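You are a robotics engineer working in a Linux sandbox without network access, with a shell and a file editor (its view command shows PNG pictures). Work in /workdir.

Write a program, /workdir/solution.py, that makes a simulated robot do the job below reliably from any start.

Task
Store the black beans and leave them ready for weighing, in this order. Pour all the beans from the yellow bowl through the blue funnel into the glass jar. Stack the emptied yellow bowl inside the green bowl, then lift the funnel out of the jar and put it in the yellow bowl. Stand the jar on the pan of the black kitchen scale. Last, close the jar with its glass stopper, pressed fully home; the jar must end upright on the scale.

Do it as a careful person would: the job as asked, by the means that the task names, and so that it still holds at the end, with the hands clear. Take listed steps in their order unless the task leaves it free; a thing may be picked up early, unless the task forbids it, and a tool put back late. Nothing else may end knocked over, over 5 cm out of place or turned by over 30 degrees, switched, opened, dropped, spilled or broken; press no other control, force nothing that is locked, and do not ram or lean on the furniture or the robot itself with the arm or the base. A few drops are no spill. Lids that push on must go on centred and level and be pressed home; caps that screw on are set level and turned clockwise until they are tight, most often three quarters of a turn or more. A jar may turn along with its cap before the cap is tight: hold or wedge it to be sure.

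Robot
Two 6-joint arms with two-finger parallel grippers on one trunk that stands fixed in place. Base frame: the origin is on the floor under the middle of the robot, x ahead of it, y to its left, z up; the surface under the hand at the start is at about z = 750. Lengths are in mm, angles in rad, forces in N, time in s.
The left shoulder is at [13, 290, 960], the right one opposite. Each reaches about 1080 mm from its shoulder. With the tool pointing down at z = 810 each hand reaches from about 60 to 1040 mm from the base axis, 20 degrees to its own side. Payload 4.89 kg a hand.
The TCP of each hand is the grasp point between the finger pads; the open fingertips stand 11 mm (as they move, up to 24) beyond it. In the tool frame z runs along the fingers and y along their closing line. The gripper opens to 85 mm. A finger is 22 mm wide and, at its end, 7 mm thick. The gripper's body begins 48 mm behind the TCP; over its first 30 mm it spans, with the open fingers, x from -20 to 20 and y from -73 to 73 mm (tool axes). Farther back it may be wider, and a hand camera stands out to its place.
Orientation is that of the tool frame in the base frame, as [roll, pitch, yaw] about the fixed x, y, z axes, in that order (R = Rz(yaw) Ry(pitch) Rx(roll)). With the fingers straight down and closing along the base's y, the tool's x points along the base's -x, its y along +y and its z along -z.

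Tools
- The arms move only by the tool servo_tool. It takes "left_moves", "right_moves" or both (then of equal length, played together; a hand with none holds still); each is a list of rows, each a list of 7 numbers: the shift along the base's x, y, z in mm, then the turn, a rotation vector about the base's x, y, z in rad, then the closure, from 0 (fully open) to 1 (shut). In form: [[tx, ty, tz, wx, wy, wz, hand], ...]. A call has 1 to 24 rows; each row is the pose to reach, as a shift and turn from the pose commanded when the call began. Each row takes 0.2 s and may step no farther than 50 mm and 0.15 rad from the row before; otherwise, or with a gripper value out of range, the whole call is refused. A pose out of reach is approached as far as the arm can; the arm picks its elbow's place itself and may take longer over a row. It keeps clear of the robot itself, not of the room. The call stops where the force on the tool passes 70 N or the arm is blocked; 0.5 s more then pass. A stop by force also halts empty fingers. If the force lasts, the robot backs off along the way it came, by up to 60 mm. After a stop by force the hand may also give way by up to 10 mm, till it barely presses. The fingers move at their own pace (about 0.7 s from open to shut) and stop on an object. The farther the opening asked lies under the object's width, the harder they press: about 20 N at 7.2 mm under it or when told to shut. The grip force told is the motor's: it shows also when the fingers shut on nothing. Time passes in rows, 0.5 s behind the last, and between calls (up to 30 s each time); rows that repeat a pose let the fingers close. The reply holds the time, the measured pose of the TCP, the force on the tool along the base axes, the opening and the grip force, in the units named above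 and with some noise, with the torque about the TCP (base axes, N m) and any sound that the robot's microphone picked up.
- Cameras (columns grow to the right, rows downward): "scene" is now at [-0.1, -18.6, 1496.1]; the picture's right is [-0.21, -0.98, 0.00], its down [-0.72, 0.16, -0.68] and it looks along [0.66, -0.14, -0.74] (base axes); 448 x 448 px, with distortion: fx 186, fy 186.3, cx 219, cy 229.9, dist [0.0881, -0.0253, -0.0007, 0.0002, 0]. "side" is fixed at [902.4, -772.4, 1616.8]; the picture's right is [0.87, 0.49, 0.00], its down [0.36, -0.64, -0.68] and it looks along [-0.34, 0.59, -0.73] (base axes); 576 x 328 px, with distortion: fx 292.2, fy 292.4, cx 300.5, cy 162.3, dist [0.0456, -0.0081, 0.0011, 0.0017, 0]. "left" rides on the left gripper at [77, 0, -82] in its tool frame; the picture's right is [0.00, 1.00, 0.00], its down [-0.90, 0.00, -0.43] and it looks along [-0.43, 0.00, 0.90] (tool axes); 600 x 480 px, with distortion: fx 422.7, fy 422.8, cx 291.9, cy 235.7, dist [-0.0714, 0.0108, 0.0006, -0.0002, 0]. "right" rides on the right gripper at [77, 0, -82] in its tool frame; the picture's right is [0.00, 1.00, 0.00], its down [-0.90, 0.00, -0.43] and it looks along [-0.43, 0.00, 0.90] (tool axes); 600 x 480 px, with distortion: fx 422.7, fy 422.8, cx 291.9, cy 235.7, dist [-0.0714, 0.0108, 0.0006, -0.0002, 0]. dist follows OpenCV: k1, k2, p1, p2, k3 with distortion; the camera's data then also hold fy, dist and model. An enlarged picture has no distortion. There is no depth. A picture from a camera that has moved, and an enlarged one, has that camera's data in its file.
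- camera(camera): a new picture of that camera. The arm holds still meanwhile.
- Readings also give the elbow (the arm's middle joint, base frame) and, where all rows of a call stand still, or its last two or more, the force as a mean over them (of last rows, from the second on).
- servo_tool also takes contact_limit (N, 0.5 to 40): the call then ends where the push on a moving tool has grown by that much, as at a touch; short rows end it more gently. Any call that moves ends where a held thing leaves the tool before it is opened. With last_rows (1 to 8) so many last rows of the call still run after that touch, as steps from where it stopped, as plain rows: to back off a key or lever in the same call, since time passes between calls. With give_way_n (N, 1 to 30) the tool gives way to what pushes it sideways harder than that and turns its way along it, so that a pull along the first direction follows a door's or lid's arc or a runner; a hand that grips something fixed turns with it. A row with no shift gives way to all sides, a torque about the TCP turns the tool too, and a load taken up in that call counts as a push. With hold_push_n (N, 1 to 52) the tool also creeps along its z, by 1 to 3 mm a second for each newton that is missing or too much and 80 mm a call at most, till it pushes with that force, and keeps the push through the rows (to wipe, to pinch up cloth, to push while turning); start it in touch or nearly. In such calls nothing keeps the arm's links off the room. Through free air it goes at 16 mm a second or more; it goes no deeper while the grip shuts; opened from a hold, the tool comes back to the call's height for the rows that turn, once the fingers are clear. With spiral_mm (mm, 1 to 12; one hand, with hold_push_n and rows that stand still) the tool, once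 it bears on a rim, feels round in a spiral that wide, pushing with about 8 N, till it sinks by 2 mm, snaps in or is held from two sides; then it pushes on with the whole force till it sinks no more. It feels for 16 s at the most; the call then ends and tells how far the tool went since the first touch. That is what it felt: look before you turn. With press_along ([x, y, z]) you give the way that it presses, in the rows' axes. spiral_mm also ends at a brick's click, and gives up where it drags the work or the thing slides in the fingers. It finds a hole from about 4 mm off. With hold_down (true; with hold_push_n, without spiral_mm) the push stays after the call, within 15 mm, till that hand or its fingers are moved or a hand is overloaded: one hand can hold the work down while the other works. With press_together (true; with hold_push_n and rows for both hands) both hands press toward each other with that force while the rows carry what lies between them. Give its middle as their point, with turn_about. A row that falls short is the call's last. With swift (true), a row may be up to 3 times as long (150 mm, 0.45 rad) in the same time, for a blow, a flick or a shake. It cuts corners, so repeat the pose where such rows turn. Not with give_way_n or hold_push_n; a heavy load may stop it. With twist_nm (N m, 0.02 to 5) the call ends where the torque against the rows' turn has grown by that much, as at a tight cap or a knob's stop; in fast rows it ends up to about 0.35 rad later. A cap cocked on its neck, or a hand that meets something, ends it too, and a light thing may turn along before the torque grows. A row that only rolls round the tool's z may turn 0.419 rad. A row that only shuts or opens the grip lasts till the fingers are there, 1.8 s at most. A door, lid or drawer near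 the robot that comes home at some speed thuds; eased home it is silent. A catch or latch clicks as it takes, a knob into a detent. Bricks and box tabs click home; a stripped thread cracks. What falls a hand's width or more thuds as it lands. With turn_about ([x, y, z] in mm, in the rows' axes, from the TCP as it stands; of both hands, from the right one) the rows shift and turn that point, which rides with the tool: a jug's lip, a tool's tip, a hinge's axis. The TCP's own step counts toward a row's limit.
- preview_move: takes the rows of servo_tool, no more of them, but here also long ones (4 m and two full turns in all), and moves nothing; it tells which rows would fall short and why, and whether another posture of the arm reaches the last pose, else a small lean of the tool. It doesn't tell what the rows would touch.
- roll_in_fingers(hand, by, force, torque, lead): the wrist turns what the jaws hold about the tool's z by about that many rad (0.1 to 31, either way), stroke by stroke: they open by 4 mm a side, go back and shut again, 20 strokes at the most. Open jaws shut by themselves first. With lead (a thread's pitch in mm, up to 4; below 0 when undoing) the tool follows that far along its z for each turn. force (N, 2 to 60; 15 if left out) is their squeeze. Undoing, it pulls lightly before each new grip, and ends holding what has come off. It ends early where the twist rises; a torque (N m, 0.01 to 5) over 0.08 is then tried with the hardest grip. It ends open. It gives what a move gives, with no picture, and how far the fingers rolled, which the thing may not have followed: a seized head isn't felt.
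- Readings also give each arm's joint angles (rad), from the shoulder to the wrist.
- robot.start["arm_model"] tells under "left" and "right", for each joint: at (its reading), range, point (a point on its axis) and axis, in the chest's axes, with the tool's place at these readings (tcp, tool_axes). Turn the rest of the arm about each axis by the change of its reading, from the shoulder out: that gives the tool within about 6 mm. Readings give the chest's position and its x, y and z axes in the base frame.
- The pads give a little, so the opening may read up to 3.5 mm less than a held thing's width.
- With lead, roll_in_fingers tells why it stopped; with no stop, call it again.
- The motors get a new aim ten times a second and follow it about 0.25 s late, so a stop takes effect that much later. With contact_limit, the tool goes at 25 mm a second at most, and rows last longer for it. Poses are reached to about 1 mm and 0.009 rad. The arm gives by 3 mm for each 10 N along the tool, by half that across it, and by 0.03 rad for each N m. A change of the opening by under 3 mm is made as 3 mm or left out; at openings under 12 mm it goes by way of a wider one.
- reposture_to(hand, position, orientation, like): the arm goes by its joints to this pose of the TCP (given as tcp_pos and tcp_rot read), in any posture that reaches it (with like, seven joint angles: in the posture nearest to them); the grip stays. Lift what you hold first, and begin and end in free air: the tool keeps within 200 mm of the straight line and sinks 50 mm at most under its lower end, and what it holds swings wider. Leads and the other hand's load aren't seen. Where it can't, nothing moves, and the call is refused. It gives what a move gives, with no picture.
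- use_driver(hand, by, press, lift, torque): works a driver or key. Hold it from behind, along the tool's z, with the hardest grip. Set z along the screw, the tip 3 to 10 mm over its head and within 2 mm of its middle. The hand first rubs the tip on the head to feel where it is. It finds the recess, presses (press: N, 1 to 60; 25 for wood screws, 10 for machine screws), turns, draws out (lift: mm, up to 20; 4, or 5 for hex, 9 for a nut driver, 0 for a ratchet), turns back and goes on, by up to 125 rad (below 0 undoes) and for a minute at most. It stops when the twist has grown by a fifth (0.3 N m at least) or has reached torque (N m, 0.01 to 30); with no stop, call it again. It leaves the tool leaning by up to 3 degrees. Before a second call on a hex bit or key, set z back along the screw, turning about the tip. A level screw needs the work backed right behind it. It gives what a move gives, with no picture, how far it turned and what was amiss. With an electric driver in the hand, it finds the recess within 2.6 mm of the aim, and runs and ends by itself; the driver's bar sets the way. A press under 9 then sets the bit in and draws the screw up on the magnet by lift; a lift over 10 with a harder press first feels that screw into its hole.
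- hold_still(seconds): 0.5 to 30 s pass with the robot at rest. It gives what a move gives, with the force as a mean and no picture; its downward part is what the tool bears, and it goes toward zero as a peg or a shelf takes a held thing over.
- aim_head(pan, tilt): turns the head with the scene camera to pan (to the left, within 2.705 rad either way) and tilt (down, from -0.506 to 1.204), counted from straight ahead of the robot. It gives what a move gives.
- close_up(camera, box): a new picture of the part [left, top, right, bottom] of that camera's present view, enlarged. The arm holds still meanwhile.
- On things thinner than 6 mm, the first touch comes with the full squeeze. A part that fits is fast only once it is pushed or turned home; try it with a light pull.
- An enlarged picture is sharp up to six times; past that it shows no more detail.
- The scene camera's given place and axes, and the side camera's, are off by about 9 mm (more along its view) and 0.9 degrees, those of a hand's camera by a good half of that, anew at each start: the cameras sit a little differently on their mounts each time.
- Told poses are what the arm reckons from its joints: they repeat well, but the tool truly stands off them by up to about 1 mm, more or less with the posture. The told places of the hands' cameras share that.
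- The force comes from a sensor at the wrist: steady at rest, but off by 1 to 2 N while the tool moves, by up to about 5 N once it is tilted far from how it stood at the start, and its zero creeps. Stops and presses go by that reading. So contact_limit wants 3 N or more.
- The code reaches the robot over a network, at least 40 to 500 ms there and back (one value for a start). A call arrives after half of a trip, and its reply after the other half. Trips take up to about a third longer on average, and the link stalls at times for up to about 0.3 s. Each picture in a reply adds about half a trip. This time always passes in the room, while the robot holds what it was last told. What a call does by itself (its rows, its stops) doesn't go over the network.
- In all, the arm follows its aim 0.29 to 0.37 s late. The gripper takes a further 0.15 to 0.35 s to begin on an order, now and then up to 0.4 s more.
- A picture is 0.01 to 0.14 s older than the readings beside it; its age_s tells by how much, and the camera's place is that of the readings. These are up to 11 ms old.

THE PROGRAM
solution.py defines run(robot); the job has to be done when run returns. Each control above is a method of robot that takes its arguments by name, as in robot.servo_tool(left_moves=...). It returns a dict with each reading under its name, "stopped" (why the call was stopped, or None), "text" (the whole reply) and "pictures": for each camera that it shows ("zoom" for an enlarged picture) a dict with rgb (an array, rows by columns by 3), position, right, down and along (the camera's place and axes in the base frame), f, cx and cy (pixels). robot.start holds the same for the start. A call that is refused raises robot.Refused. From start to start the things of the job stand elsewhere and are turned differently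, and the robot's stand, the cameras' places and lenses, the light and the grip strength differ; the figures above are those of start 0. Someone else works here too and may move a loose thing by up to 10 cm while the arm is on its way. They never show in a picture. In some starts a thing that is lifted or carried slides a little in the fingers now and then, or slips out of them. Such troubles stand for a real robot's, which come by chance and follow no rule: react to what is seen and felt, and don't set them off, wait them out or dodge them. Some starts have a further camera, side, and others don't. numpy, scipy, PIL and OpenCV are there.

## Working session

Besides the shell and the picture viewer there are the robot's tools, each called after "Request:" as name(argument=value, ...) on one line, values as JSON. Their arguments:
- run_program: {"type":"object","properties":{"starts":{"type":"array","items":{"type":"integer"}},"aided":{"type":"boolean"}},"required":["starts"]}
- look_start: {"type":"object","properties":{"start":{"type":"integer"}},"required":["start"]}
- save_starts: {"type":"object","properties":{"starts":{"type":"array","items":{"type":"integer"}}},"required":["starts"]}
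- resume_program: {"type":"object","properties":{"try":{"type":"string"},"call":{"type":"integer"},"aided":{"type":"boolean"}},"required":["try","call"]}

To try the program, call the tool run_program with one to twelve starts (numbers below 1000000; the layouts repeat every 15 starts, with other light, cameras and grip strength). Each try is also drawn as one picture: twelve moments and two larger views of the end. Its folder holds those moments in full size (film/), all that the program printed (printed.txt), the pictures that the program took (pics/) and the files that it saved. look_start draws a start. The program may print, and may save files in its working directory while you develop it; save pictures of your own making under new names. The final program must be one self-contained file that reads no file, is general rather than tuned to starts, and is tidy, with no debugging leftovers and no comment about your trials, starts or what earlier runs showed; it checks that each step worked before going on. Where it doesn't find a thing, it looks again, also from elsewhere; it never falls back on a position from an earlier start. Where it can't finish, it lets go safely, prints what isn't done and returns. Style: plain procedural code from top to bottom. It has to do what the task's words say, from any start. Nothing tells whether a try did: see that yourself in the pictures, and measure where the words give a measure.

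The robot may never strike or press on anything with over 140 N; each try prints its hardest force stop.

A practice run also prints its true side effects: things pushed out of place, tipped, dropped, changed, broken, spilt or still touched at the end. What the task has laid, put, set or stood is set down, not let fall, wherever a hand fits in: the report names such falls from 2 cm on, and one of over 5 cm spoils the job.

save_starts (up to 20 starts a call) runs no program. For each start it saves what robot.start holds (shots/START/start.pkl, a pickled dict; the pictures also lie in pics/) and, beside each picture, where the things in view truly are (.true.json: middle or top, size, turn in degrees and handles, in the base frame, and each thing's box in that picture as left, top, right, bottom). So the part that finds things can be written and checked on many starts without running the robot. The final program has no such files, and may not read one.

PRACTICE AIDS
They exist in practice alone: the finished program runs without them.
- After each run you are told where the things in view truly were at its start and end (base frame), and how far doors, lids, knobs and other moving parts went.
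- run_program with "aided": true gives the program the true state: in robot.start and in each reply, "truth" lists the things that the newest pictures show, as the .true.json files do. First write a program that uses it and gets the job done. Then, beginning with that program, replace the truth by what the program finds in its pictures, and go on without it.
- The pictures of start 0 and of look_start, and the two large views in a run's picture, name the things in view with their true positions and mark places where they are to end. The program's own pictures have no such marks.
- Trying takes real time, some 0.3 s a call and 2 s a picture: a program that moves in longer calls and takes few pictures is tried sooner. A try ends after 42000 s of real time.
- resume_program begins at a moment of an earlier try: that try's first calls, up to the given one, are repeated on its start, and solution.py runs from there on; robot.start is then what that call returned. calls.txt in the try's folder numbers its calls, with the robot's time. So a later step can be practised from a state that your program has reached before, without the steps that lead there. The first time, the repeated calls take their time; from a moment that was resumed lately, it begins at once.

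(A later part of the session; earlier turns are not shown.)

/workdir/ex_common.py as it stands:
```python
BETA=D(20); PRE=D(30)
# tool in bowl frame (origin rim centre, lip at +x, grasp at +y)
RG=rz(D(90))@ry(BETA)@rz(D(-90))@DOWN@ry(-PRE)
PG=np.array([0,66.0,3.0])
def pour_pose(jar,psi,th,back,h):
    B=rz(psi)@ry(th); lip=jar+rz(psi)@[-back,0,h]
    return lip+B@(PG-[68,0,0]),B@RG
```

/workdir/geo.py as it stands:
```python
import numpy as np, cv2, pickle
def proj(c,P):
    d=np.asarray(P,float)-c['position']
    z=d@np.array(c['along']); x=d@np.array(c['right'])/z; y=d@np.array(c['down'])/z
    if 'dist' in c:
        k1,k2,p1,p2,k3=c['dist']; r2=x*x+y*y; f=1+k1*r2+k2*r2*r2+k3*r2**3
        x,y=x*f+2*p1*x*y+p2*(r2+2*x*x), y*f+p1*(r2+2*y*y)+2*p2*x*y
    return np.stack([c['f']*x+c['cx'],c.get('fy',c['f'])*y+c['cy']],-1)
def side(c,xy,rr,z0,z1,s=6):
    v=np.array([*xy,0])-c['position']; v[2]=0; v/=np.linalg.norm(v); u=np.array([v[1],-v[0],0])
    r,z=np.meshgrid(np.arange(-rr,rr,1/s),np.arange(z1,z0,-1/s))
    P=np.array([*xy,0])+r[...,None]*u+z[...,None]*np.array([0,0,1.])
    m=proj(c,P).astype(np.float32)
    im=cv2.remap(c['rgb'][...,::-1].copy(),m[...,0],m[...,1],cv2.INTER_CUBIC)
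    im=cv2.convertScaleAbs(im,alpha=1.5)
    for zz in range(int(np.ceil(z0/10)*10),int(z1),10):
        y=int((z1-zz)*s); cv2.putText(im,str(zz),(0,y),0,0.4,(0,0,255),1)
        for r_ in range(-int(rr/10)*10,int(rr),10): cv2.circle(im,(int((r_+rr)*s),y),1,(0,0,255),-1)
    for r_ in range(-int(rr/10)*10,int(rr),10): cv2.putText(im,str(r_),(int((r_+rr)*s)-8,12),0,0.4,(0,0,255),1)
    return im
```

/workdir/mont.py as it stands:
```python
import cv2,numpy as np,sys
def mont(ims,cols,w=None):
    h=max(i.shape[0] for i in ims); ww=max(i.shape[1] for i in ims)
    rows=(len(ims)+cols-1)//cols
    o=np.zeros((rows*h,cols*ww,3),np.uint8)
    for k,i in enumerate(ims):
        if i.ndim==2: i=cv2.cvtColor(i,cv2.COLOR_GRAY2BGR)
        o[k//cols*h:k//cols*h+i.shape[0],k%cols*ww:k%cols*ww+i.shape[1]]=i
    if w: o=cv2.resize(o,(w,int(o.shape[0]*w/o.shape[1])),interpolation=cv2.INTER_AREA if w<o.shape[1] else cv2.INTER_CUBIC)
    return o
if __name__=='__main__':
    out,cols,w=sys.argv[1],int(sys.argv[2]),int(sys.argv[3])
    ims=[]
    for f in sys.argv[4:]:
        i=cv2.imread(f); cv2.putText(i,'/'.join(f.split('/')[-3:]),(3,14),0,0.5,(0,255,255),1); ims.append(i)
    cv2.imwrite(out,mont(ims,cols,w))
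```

View /workdir/v/a.png

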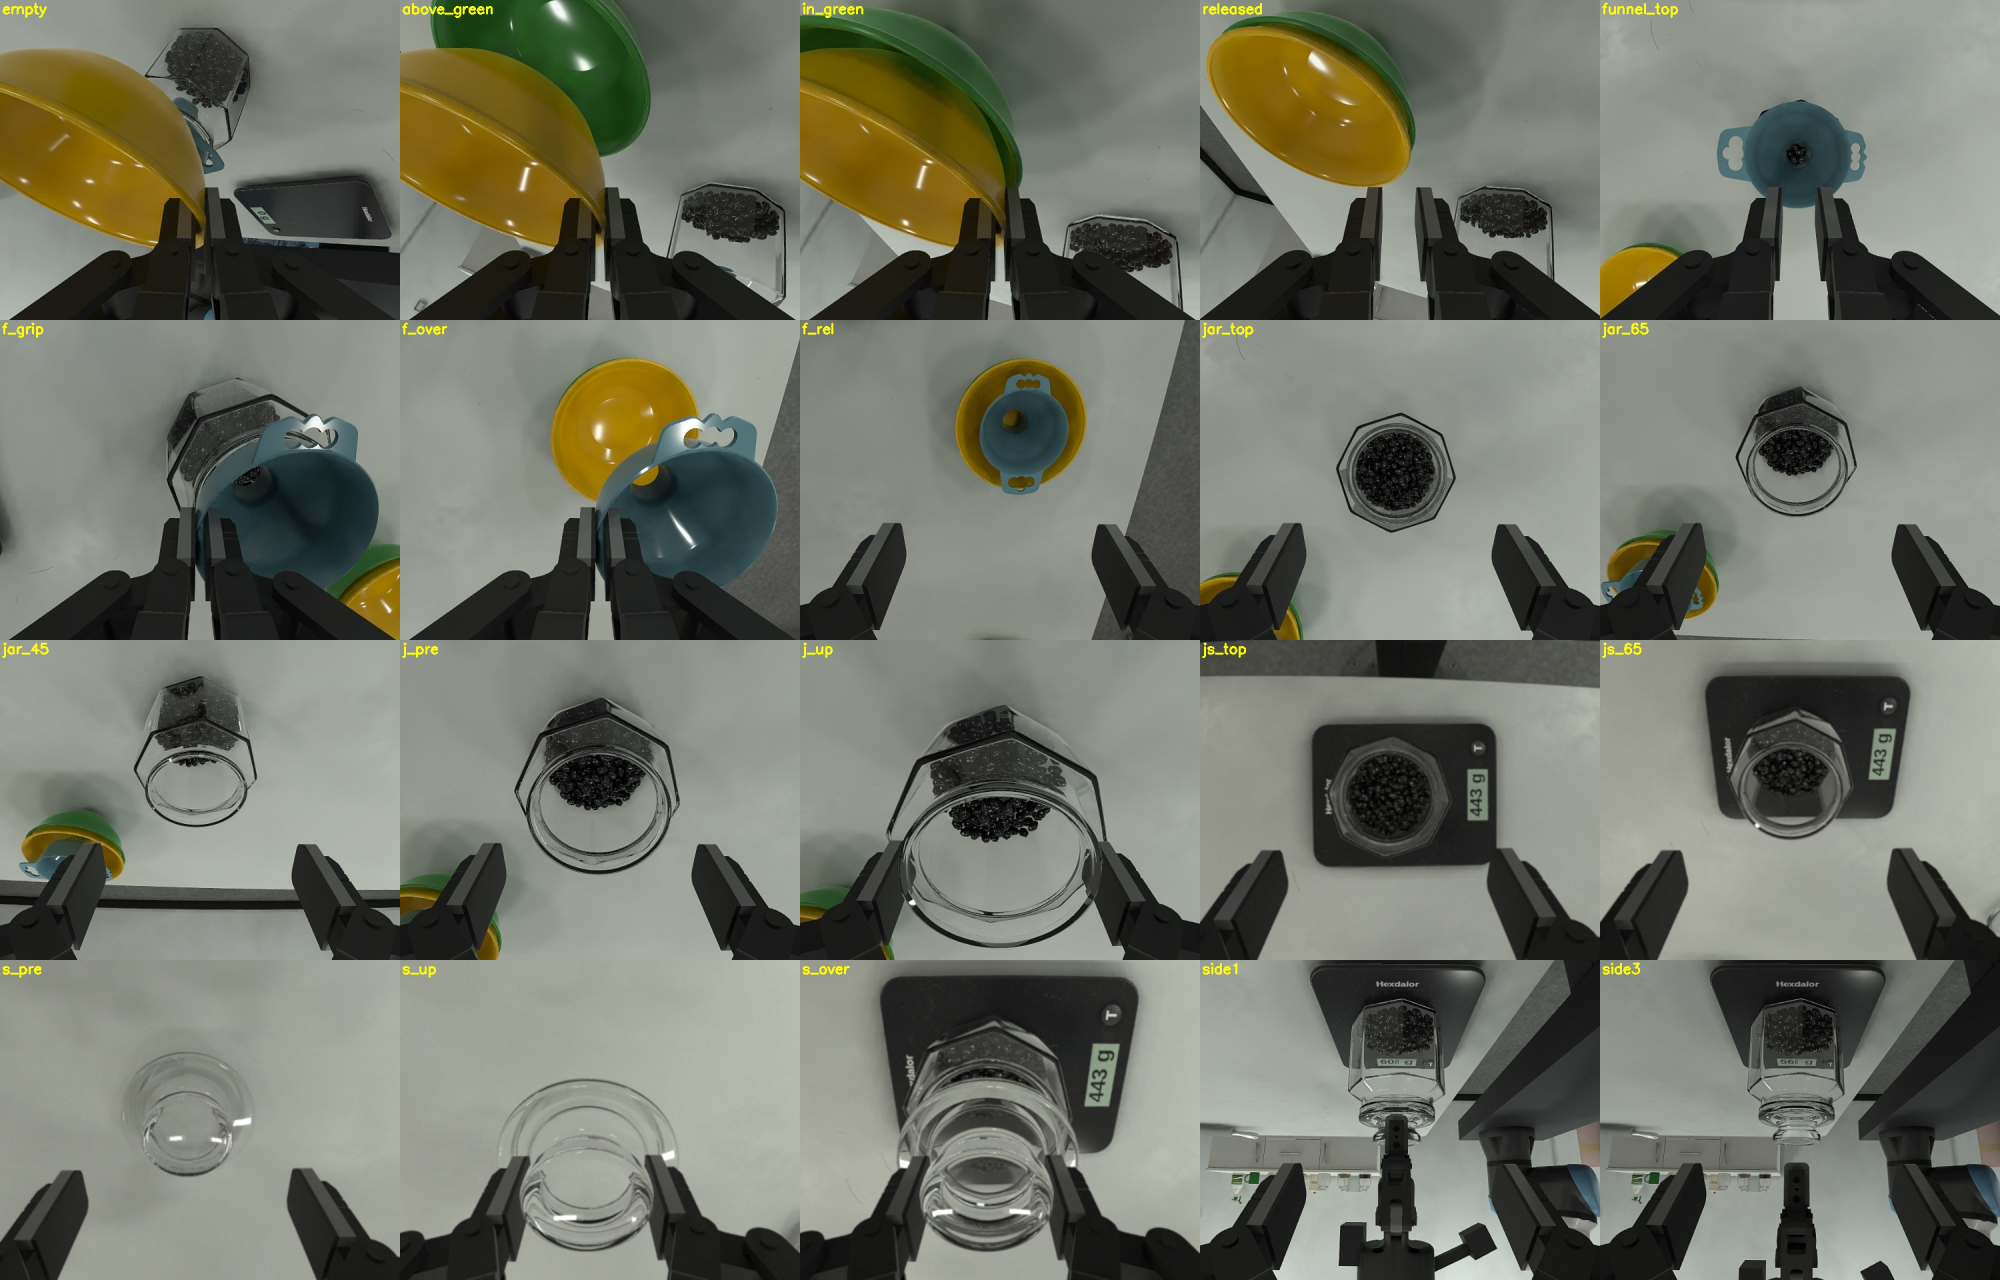

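Request:
save_starts(starts=[15,16,17,18,19,20,21,22,23,24,25,26,27,28,29,30,31,32,33,34])

```text
shots/15: start.pkl, pics/000_scene.true.json, pics/000_right.true.json, pics/000_left.true.json, pics/000_side.true.json
shots/16: start.pkl, pics/000_scene.true.json, pics/000_right.true.json, pics/000_left.true.json, pics/000_side.true.json
shots/17: start.pkl, pics/000_scene.true.json, pics/000_right.true.json, pics/000_left.true.json, pics/000_side.true.json
shots/18: start.pkl, pics/000_scene.true.json, pics/000_right.true.json, pics/000_left.true.json, pics/000_side.true.json
shots/19: start.pkl, pics/000_scene.true.json, pics/000_right.true.json, pics/000_left.true.json, pics/000_side.true.json
shots/20: start.pkl, pics/000_scene.true.json, pics/000_right.true.json, pics/000_left.true.json, pics/000_side.true.json
shots/21: start.pkl, pics/000_scene.true.json, pics/000_right.true.json, pics/000_left.true.json, pics/000_side.true.json
shots/22: start.pkl, pics/000_scene.true.json, pics/000_right.true.json, pics/000_left.true.json, pics/000_side.true.json
shots/23: start.pkl, pics/000_scene.true.json, pics/000_right.true.json, pics/000_left.true.json, pics/000_side.true.json
shots/24: start.pkl, pics/000_scene.true.json, pics/000_right.true.json, pics/000_left.true.json, pics/000_side.true.json
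shots/25: start.pkl, pics/000_scene.true.json, pics/000_right.true.json, pics/000_left.true.json, pics/000_side.true.json
shots/26: start.pkl, pics/000_scene.true.json, pics/000_right.true.json, pics/000_left.true.json, pics/000_side.true.json
shots/27: start.pkl, pics/000_scene.true.json, pics/000_right.true.json, pics/000_left.true.json, pics/000_side.true.json
shots/28: start.pkl, pics/000_scene.true.json, pics/000_right.true.json, pics/000_left.true.json, pics/000_side.true.json
shots/29: start.pkl, pics/000_scene.true.json, pics/000_right.true.json, pics/000_left.true.json, pics/000_side.true.json
shots/30: start.pkl, pics/000_scene.true.json, pics/000_right.true.json, pics/000_left.true.json, pics/000_side.true.json
shots/31: start.pkl, pics/000_scene.true.json, pics/000_right.true.json, pics/000_left.true.json, pics/000_side.true.json
shots/32: start.pkl, pics/000_scene.true.json, pics/000_right.true.json, pics/000_left.true.json, pics/000_side.true.json
shots/33: start.pkl, pics/000_scene.true.json, pics/000_right.true.json, pics/000_left.true.json, pics/000_side.true.json
shots/34: start.pkl, pics/000_scene.true.json, pics/000_right.true.json, pics/000_left.true.json, pics/000_side.true.json
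```

Request:
save_starts(starts=[35,36,37,38,39,40,41,42,43,44,45,46,47,48,49,50,51,52,53,54])

```text
shots/35: start.pkl, pics/000_scene.true.json, pics/000_right.true.json, pics/000_left.true.json, pics/000_side.true.json
shots/36: start.pkl, pics/000_scene.true.json, pics/000_right.true.json, pics/000_left.true.json, pics/000_side.true.json
shots/37: start.pkl, pics/000_scene.true.json, pics/000_right.true.json, pics/000_left.true.json, pics/000_side.true.json
shots/38: start.pkl, pics/000_scene.true.json, pics/000_right.true.json, pics/000_left.true.json, pics/000_side.true.json
shots/39: start.pkl, pics/000_scene.true.json, pics/000_right.true.json, pics/000_left.true.json, pics/000_side.true.json
shots/40: start.pkl, pics/000_scene.true.json, pics/000_right.true.json, pics/000_left.true.json, pics/000_side.true.json
shots/41: start.pkl, pics/000_scene.true.json, pics/000_right.true.json, pics/000_left.true.json, pics/000_side.true.json
shots/42: start.pkl, pics/000_scene.true.json, pics/000_right.true.json, pics/000_left.true.json, pics/000_side.true.json
shots/43: start.pkl, pics/000_scene.true.json, pics/000_right.true.json, pics/000_left.true.json, pics/000_side.true.json
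shots/44: start.pkl, pics/000_scene.true.json, pics/000_right.true.json, pics/000_left.true.json, pics/000_side.true.json
shots/45: start.pkl, pics/000_scene.true.json, pics/000_right.true.json, pics/000_left.true.json, pics/000_side.true.json
shots/46: start.pkl, pics/000_scene.true.json, pics/000_right.true.json, pics/000_left.true.json, pics/000_side.true.json
shots/47: start.pkl, pics/000_scene.true.json, pics/000_right.true.json, pics/000_left.true.json, pics/000_side.true.json
shots/48: start.pkl, pics/000_scene.true.json, pics/000_right.true.json, pics/000_left.true.json, pics/000_side.true.json
shots/49: start.pkl, pics/000_scene.true.json, pics/000_right.true.json, pics/000_left.true.json, pics/000_side.true.json
shots/50: start.pkl, pics/000_scene.true.json, pics/000_right.true.json, pics/000_left.true.json, pics/000_side.true.json
shots/51: start.pkl, pics/000_scene.true.json, pics/000_right.true.json, pics/000_left.true.json, pics/000_side.true.json
shots/52: start.pkl, pics/000_scene.true.json, pics/000_right.true.json, pics/000_left.true.json, pics/000_side.true.json
shots/53: start.pkl, pics/000_scene.true.json, pics/000_right.true.json, pics/000_left.true.json, pics/000_side.true.json
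shots/54: start.pkl, pics/000_scene.true.json, pics/000_right.true.json, pics/000_left.true.json, pics/000_side.true.json
```

```bash
cd /workdir
python3 - <<'E'
import json,glob,pickle,numpy as np,cv2
for s in range(55):
    d=pickle.load(open(f'shots/{s}/start.pkl','rb'))
    th={}
    for f in glob.glob(f'shots/{s}/pics/*.true.json'):
        for t in json.load(open(f))['things']: th[t['name']]=t
    if s>=15 and s%4==0: print(s,list(d['pictures']),th['glass jar']['centre'],th['yellow bowl']['top'],d['left_tcp_pos'],d['pictures']['left']['f'],d['pictures']['left']['rgb'].shape,d['pictures']['scene']['f'],d['pictures']['scene']['rgb'].shape)
E
python3 mont.py v/a.png 8 2000 $(for i in $(seq 15 38); do echo shots/$i/pics/000_left.png shots/$i/pics/000_right.png; done)
```

```text
16 ['scene', 'right', 'left', 'side'] [730.0, 24.0, 806.0] [605.0, 35.0, 755.0] [517.4, 215.1, 1205.1] 422.7 (480, 600, 3) 182.1 (448, 448, 3)
20 ['scene', 'right', 'left', 'side'] [773.0, -164.0, 806.0] [648.0, -153.0, 755.0] [455.6, 131.7, 1229.7] 422.7 (480, 600, 3) 207.5 (448, 448, 3)
24 ['scene', 'right', 'left', 'side'] [673.0, -28.0, 806.0] [548.0, -17.0, 755.0] [451.7, 145.1, 1212.3] 422.7 (480, 600, 3) 196.0 (448, 448, 3)
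28 ['scene', 'right', 'left', 'side'] [773.0, -183.0, 806.0] [670.0, 70.0, 755.0] [450.4, 148.4, 1240.2] 422.7 (480, 600, 3) 180.8 (448, 448, 3)
32 ['scene', 'right', 'left', 'side'] [673.0, -151.0, 806.0] [632.0, 78.0, 755.0] [536.6, 161.6, 1142.3] 422.7 (480, 600, 3) 175.2 (448, 448, 3)
36 ['scene', 'right', 'left', 'side'] [723.0, -207.0, 806.0] [695.0, 0.0, 755.0] [382.1, 63.1, 1237.7] 422.7 (480, 600, 3) 173.3 (448, 448, 3)
40 ['scene', 'right', 'left', 'side'] [723.0, -49.0, 806.0] [598.0, -38.0, 755.0] [532.3, 177.5, 1166.6] 422.7 (480, 600, 3) 192.4 (448, 448, 3)
44 ['scene', 'right', 'left', 'side'] [673.0, -19.0, 806.0] [654.0, -188.0, 755.0] [516.9, 216.2, 1167.2] 422.7 (480, 600, 3) 217.7 (448, 448, 3)
48 ['scene', 'right', 'left', 'side'] [723.0, -97.0, 806.0] [598.0, -86.0, 755.0] [466.9, 83.4, 1138.6] 422.7 (480, 600, 3) 186.8 (448, 448, 3)
52 ['scene', 'right', 'left', 'side'] [723.0, -163.0, 806.0] [715.0, 49.0, 755.0] [449.1, 152.7, 1217.5] 422.7 (480, 600, 3) 184.3 (448, 448, 3)
```

View /workdir/v/a.png

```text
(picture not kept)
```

```bash
cd /workdir; cat > col.py <<'E'
import json,glob,pickle,numpy as np,cv2
from geo import proj
def white(rgb):
    p=rgb[::4,::4].reshape(-1,3).astype(float); v=p.mean(1)
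    ok=(p.max(1)<1.55*p.min(1)); ok&=v>0.7*np.percentile(v[ok],85)
    return np.median(p[ok],0)
A={'y':[],'g':[],'b':[],'t':[],'s':[]}; W=[]
for s in range(55):
    d=pickle.load(open(f'shots/{s}/start.pkl','rb')); th={}
    for f in glob.glob(f'shots/{s}/pics/*.true.json'):
        for t in json.load(open(f))['things']: th[t['name']]=t
    for cam in('left','right','scene'):
        c=d['pictures'][cam]; w=white(c['rgb']); W.append(w); im=cv2.GaussianBlur(c['rgb'].astype(np.float32),(0,0),1)/w
        for k,P in(('y',np.add(th['yellow bowl']['top'],[52,0,40])),('g',np.add(th['green bowl']['top'],[20,0,30])),('b',np.add(th['glass jar']['centre'],[15,0,80])),('s',np.add(th['kitchen scale pan']['top'],[-40,-40,0]))):
            u,v=proj(c,P).round().astype(int)
            if 5<u<im.shape[1]-5 and 5<v<300: A[k].append(im[v,u])
print(np.percentile(W,[0,50,100],axis=0)); W=np.array(W); print(np.percentile(W/W.mean(1,keepdims=True),[0,50,100],axis=0))
for k in 'ygbs':
    a=np.array(A[k]); print(k,len(a)); print(np.round(np.percentile(np.c_[a,a[:,0]/a[:,1],a[:,2]/a[:,1]],[2,10,50,90,98],axis=0),2))
E
python3 col.py; python3 - <<'E'
import pickle,cv2,numpy as np
from geo import *
from mont import mont
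L=lambda d,n,c: pickle.load(open(f'runs/{d}/{n}.pkl','rb'))
r=L('005_start9','side0','right'); print(r['left_tcp_pos']); c=r['pictures']['right']
a=side(c,r['left_tcp_pos'][:2],130,860,1090,4)
r=L('004_start9','hand','left'); b=cv2.resize(cv2.convertScaleAbs(r['pictures']['left']['rgb'][130:480,100:450,::-1].copy(),alpha=2),None,fx=2.6,fy=2.6)
cv2.imwrite('v/a.png',mont([a,b],2,1600))
E
```

```text
[[101. 106.  99.]
 [130. 137. 138.]
 [174. 181. 181.]]
[[0.87862797 0.97393365 0.8957346 ]
 [0.9679803  1.01612903 1.01498929]
 [1.13033175 1.03921569 1.11609499]]
y 128
[[0.69 0.51 0.   1.16 0.  ]
 [0.79 0.59 0.   1.3  0.  ]
 [0.87 0.65 0.01 1.35 0.01]
 [0.95 0.72 0.15 1.37 0.2 ]
 [0.99 0.79 0.51 1.38 0.63]]
g 91
[[0.22 0.52 0.22 0.42 0.41]
 [0.25 0.56 0.24 0.43 0.42]
 [0.29 0.62 0.29 0.47 0.46]
 [0.36 0.71 0.34 0.52 0.5 ]
 [0.53 0.81 0.51 0.67 0.68]]
b 69
[[0.24 0.36 0.4  0.66 1.02]
 [0.27 0.39 0.43 0.68 1.07]
 [0.33 0.47 0.51 0.72 1.1 ]
 [0.45 0.59 0.63 0.8  1.13]
 [0.8  0.85 0.87 0.94 1.14]]
s 92
[[0.18 0.18 0.18 0.95 1.  ]
 [0.19 0.19 0.2  0.98 1.01]
 [0.22 0.22 0.23 1.01 1.04]
 [0.25 0.25 0.26 1.03 1.07]
 [0.31 0.31 0.31 1.06 1.09]]
[370.5, -49.9, 936.1]
```

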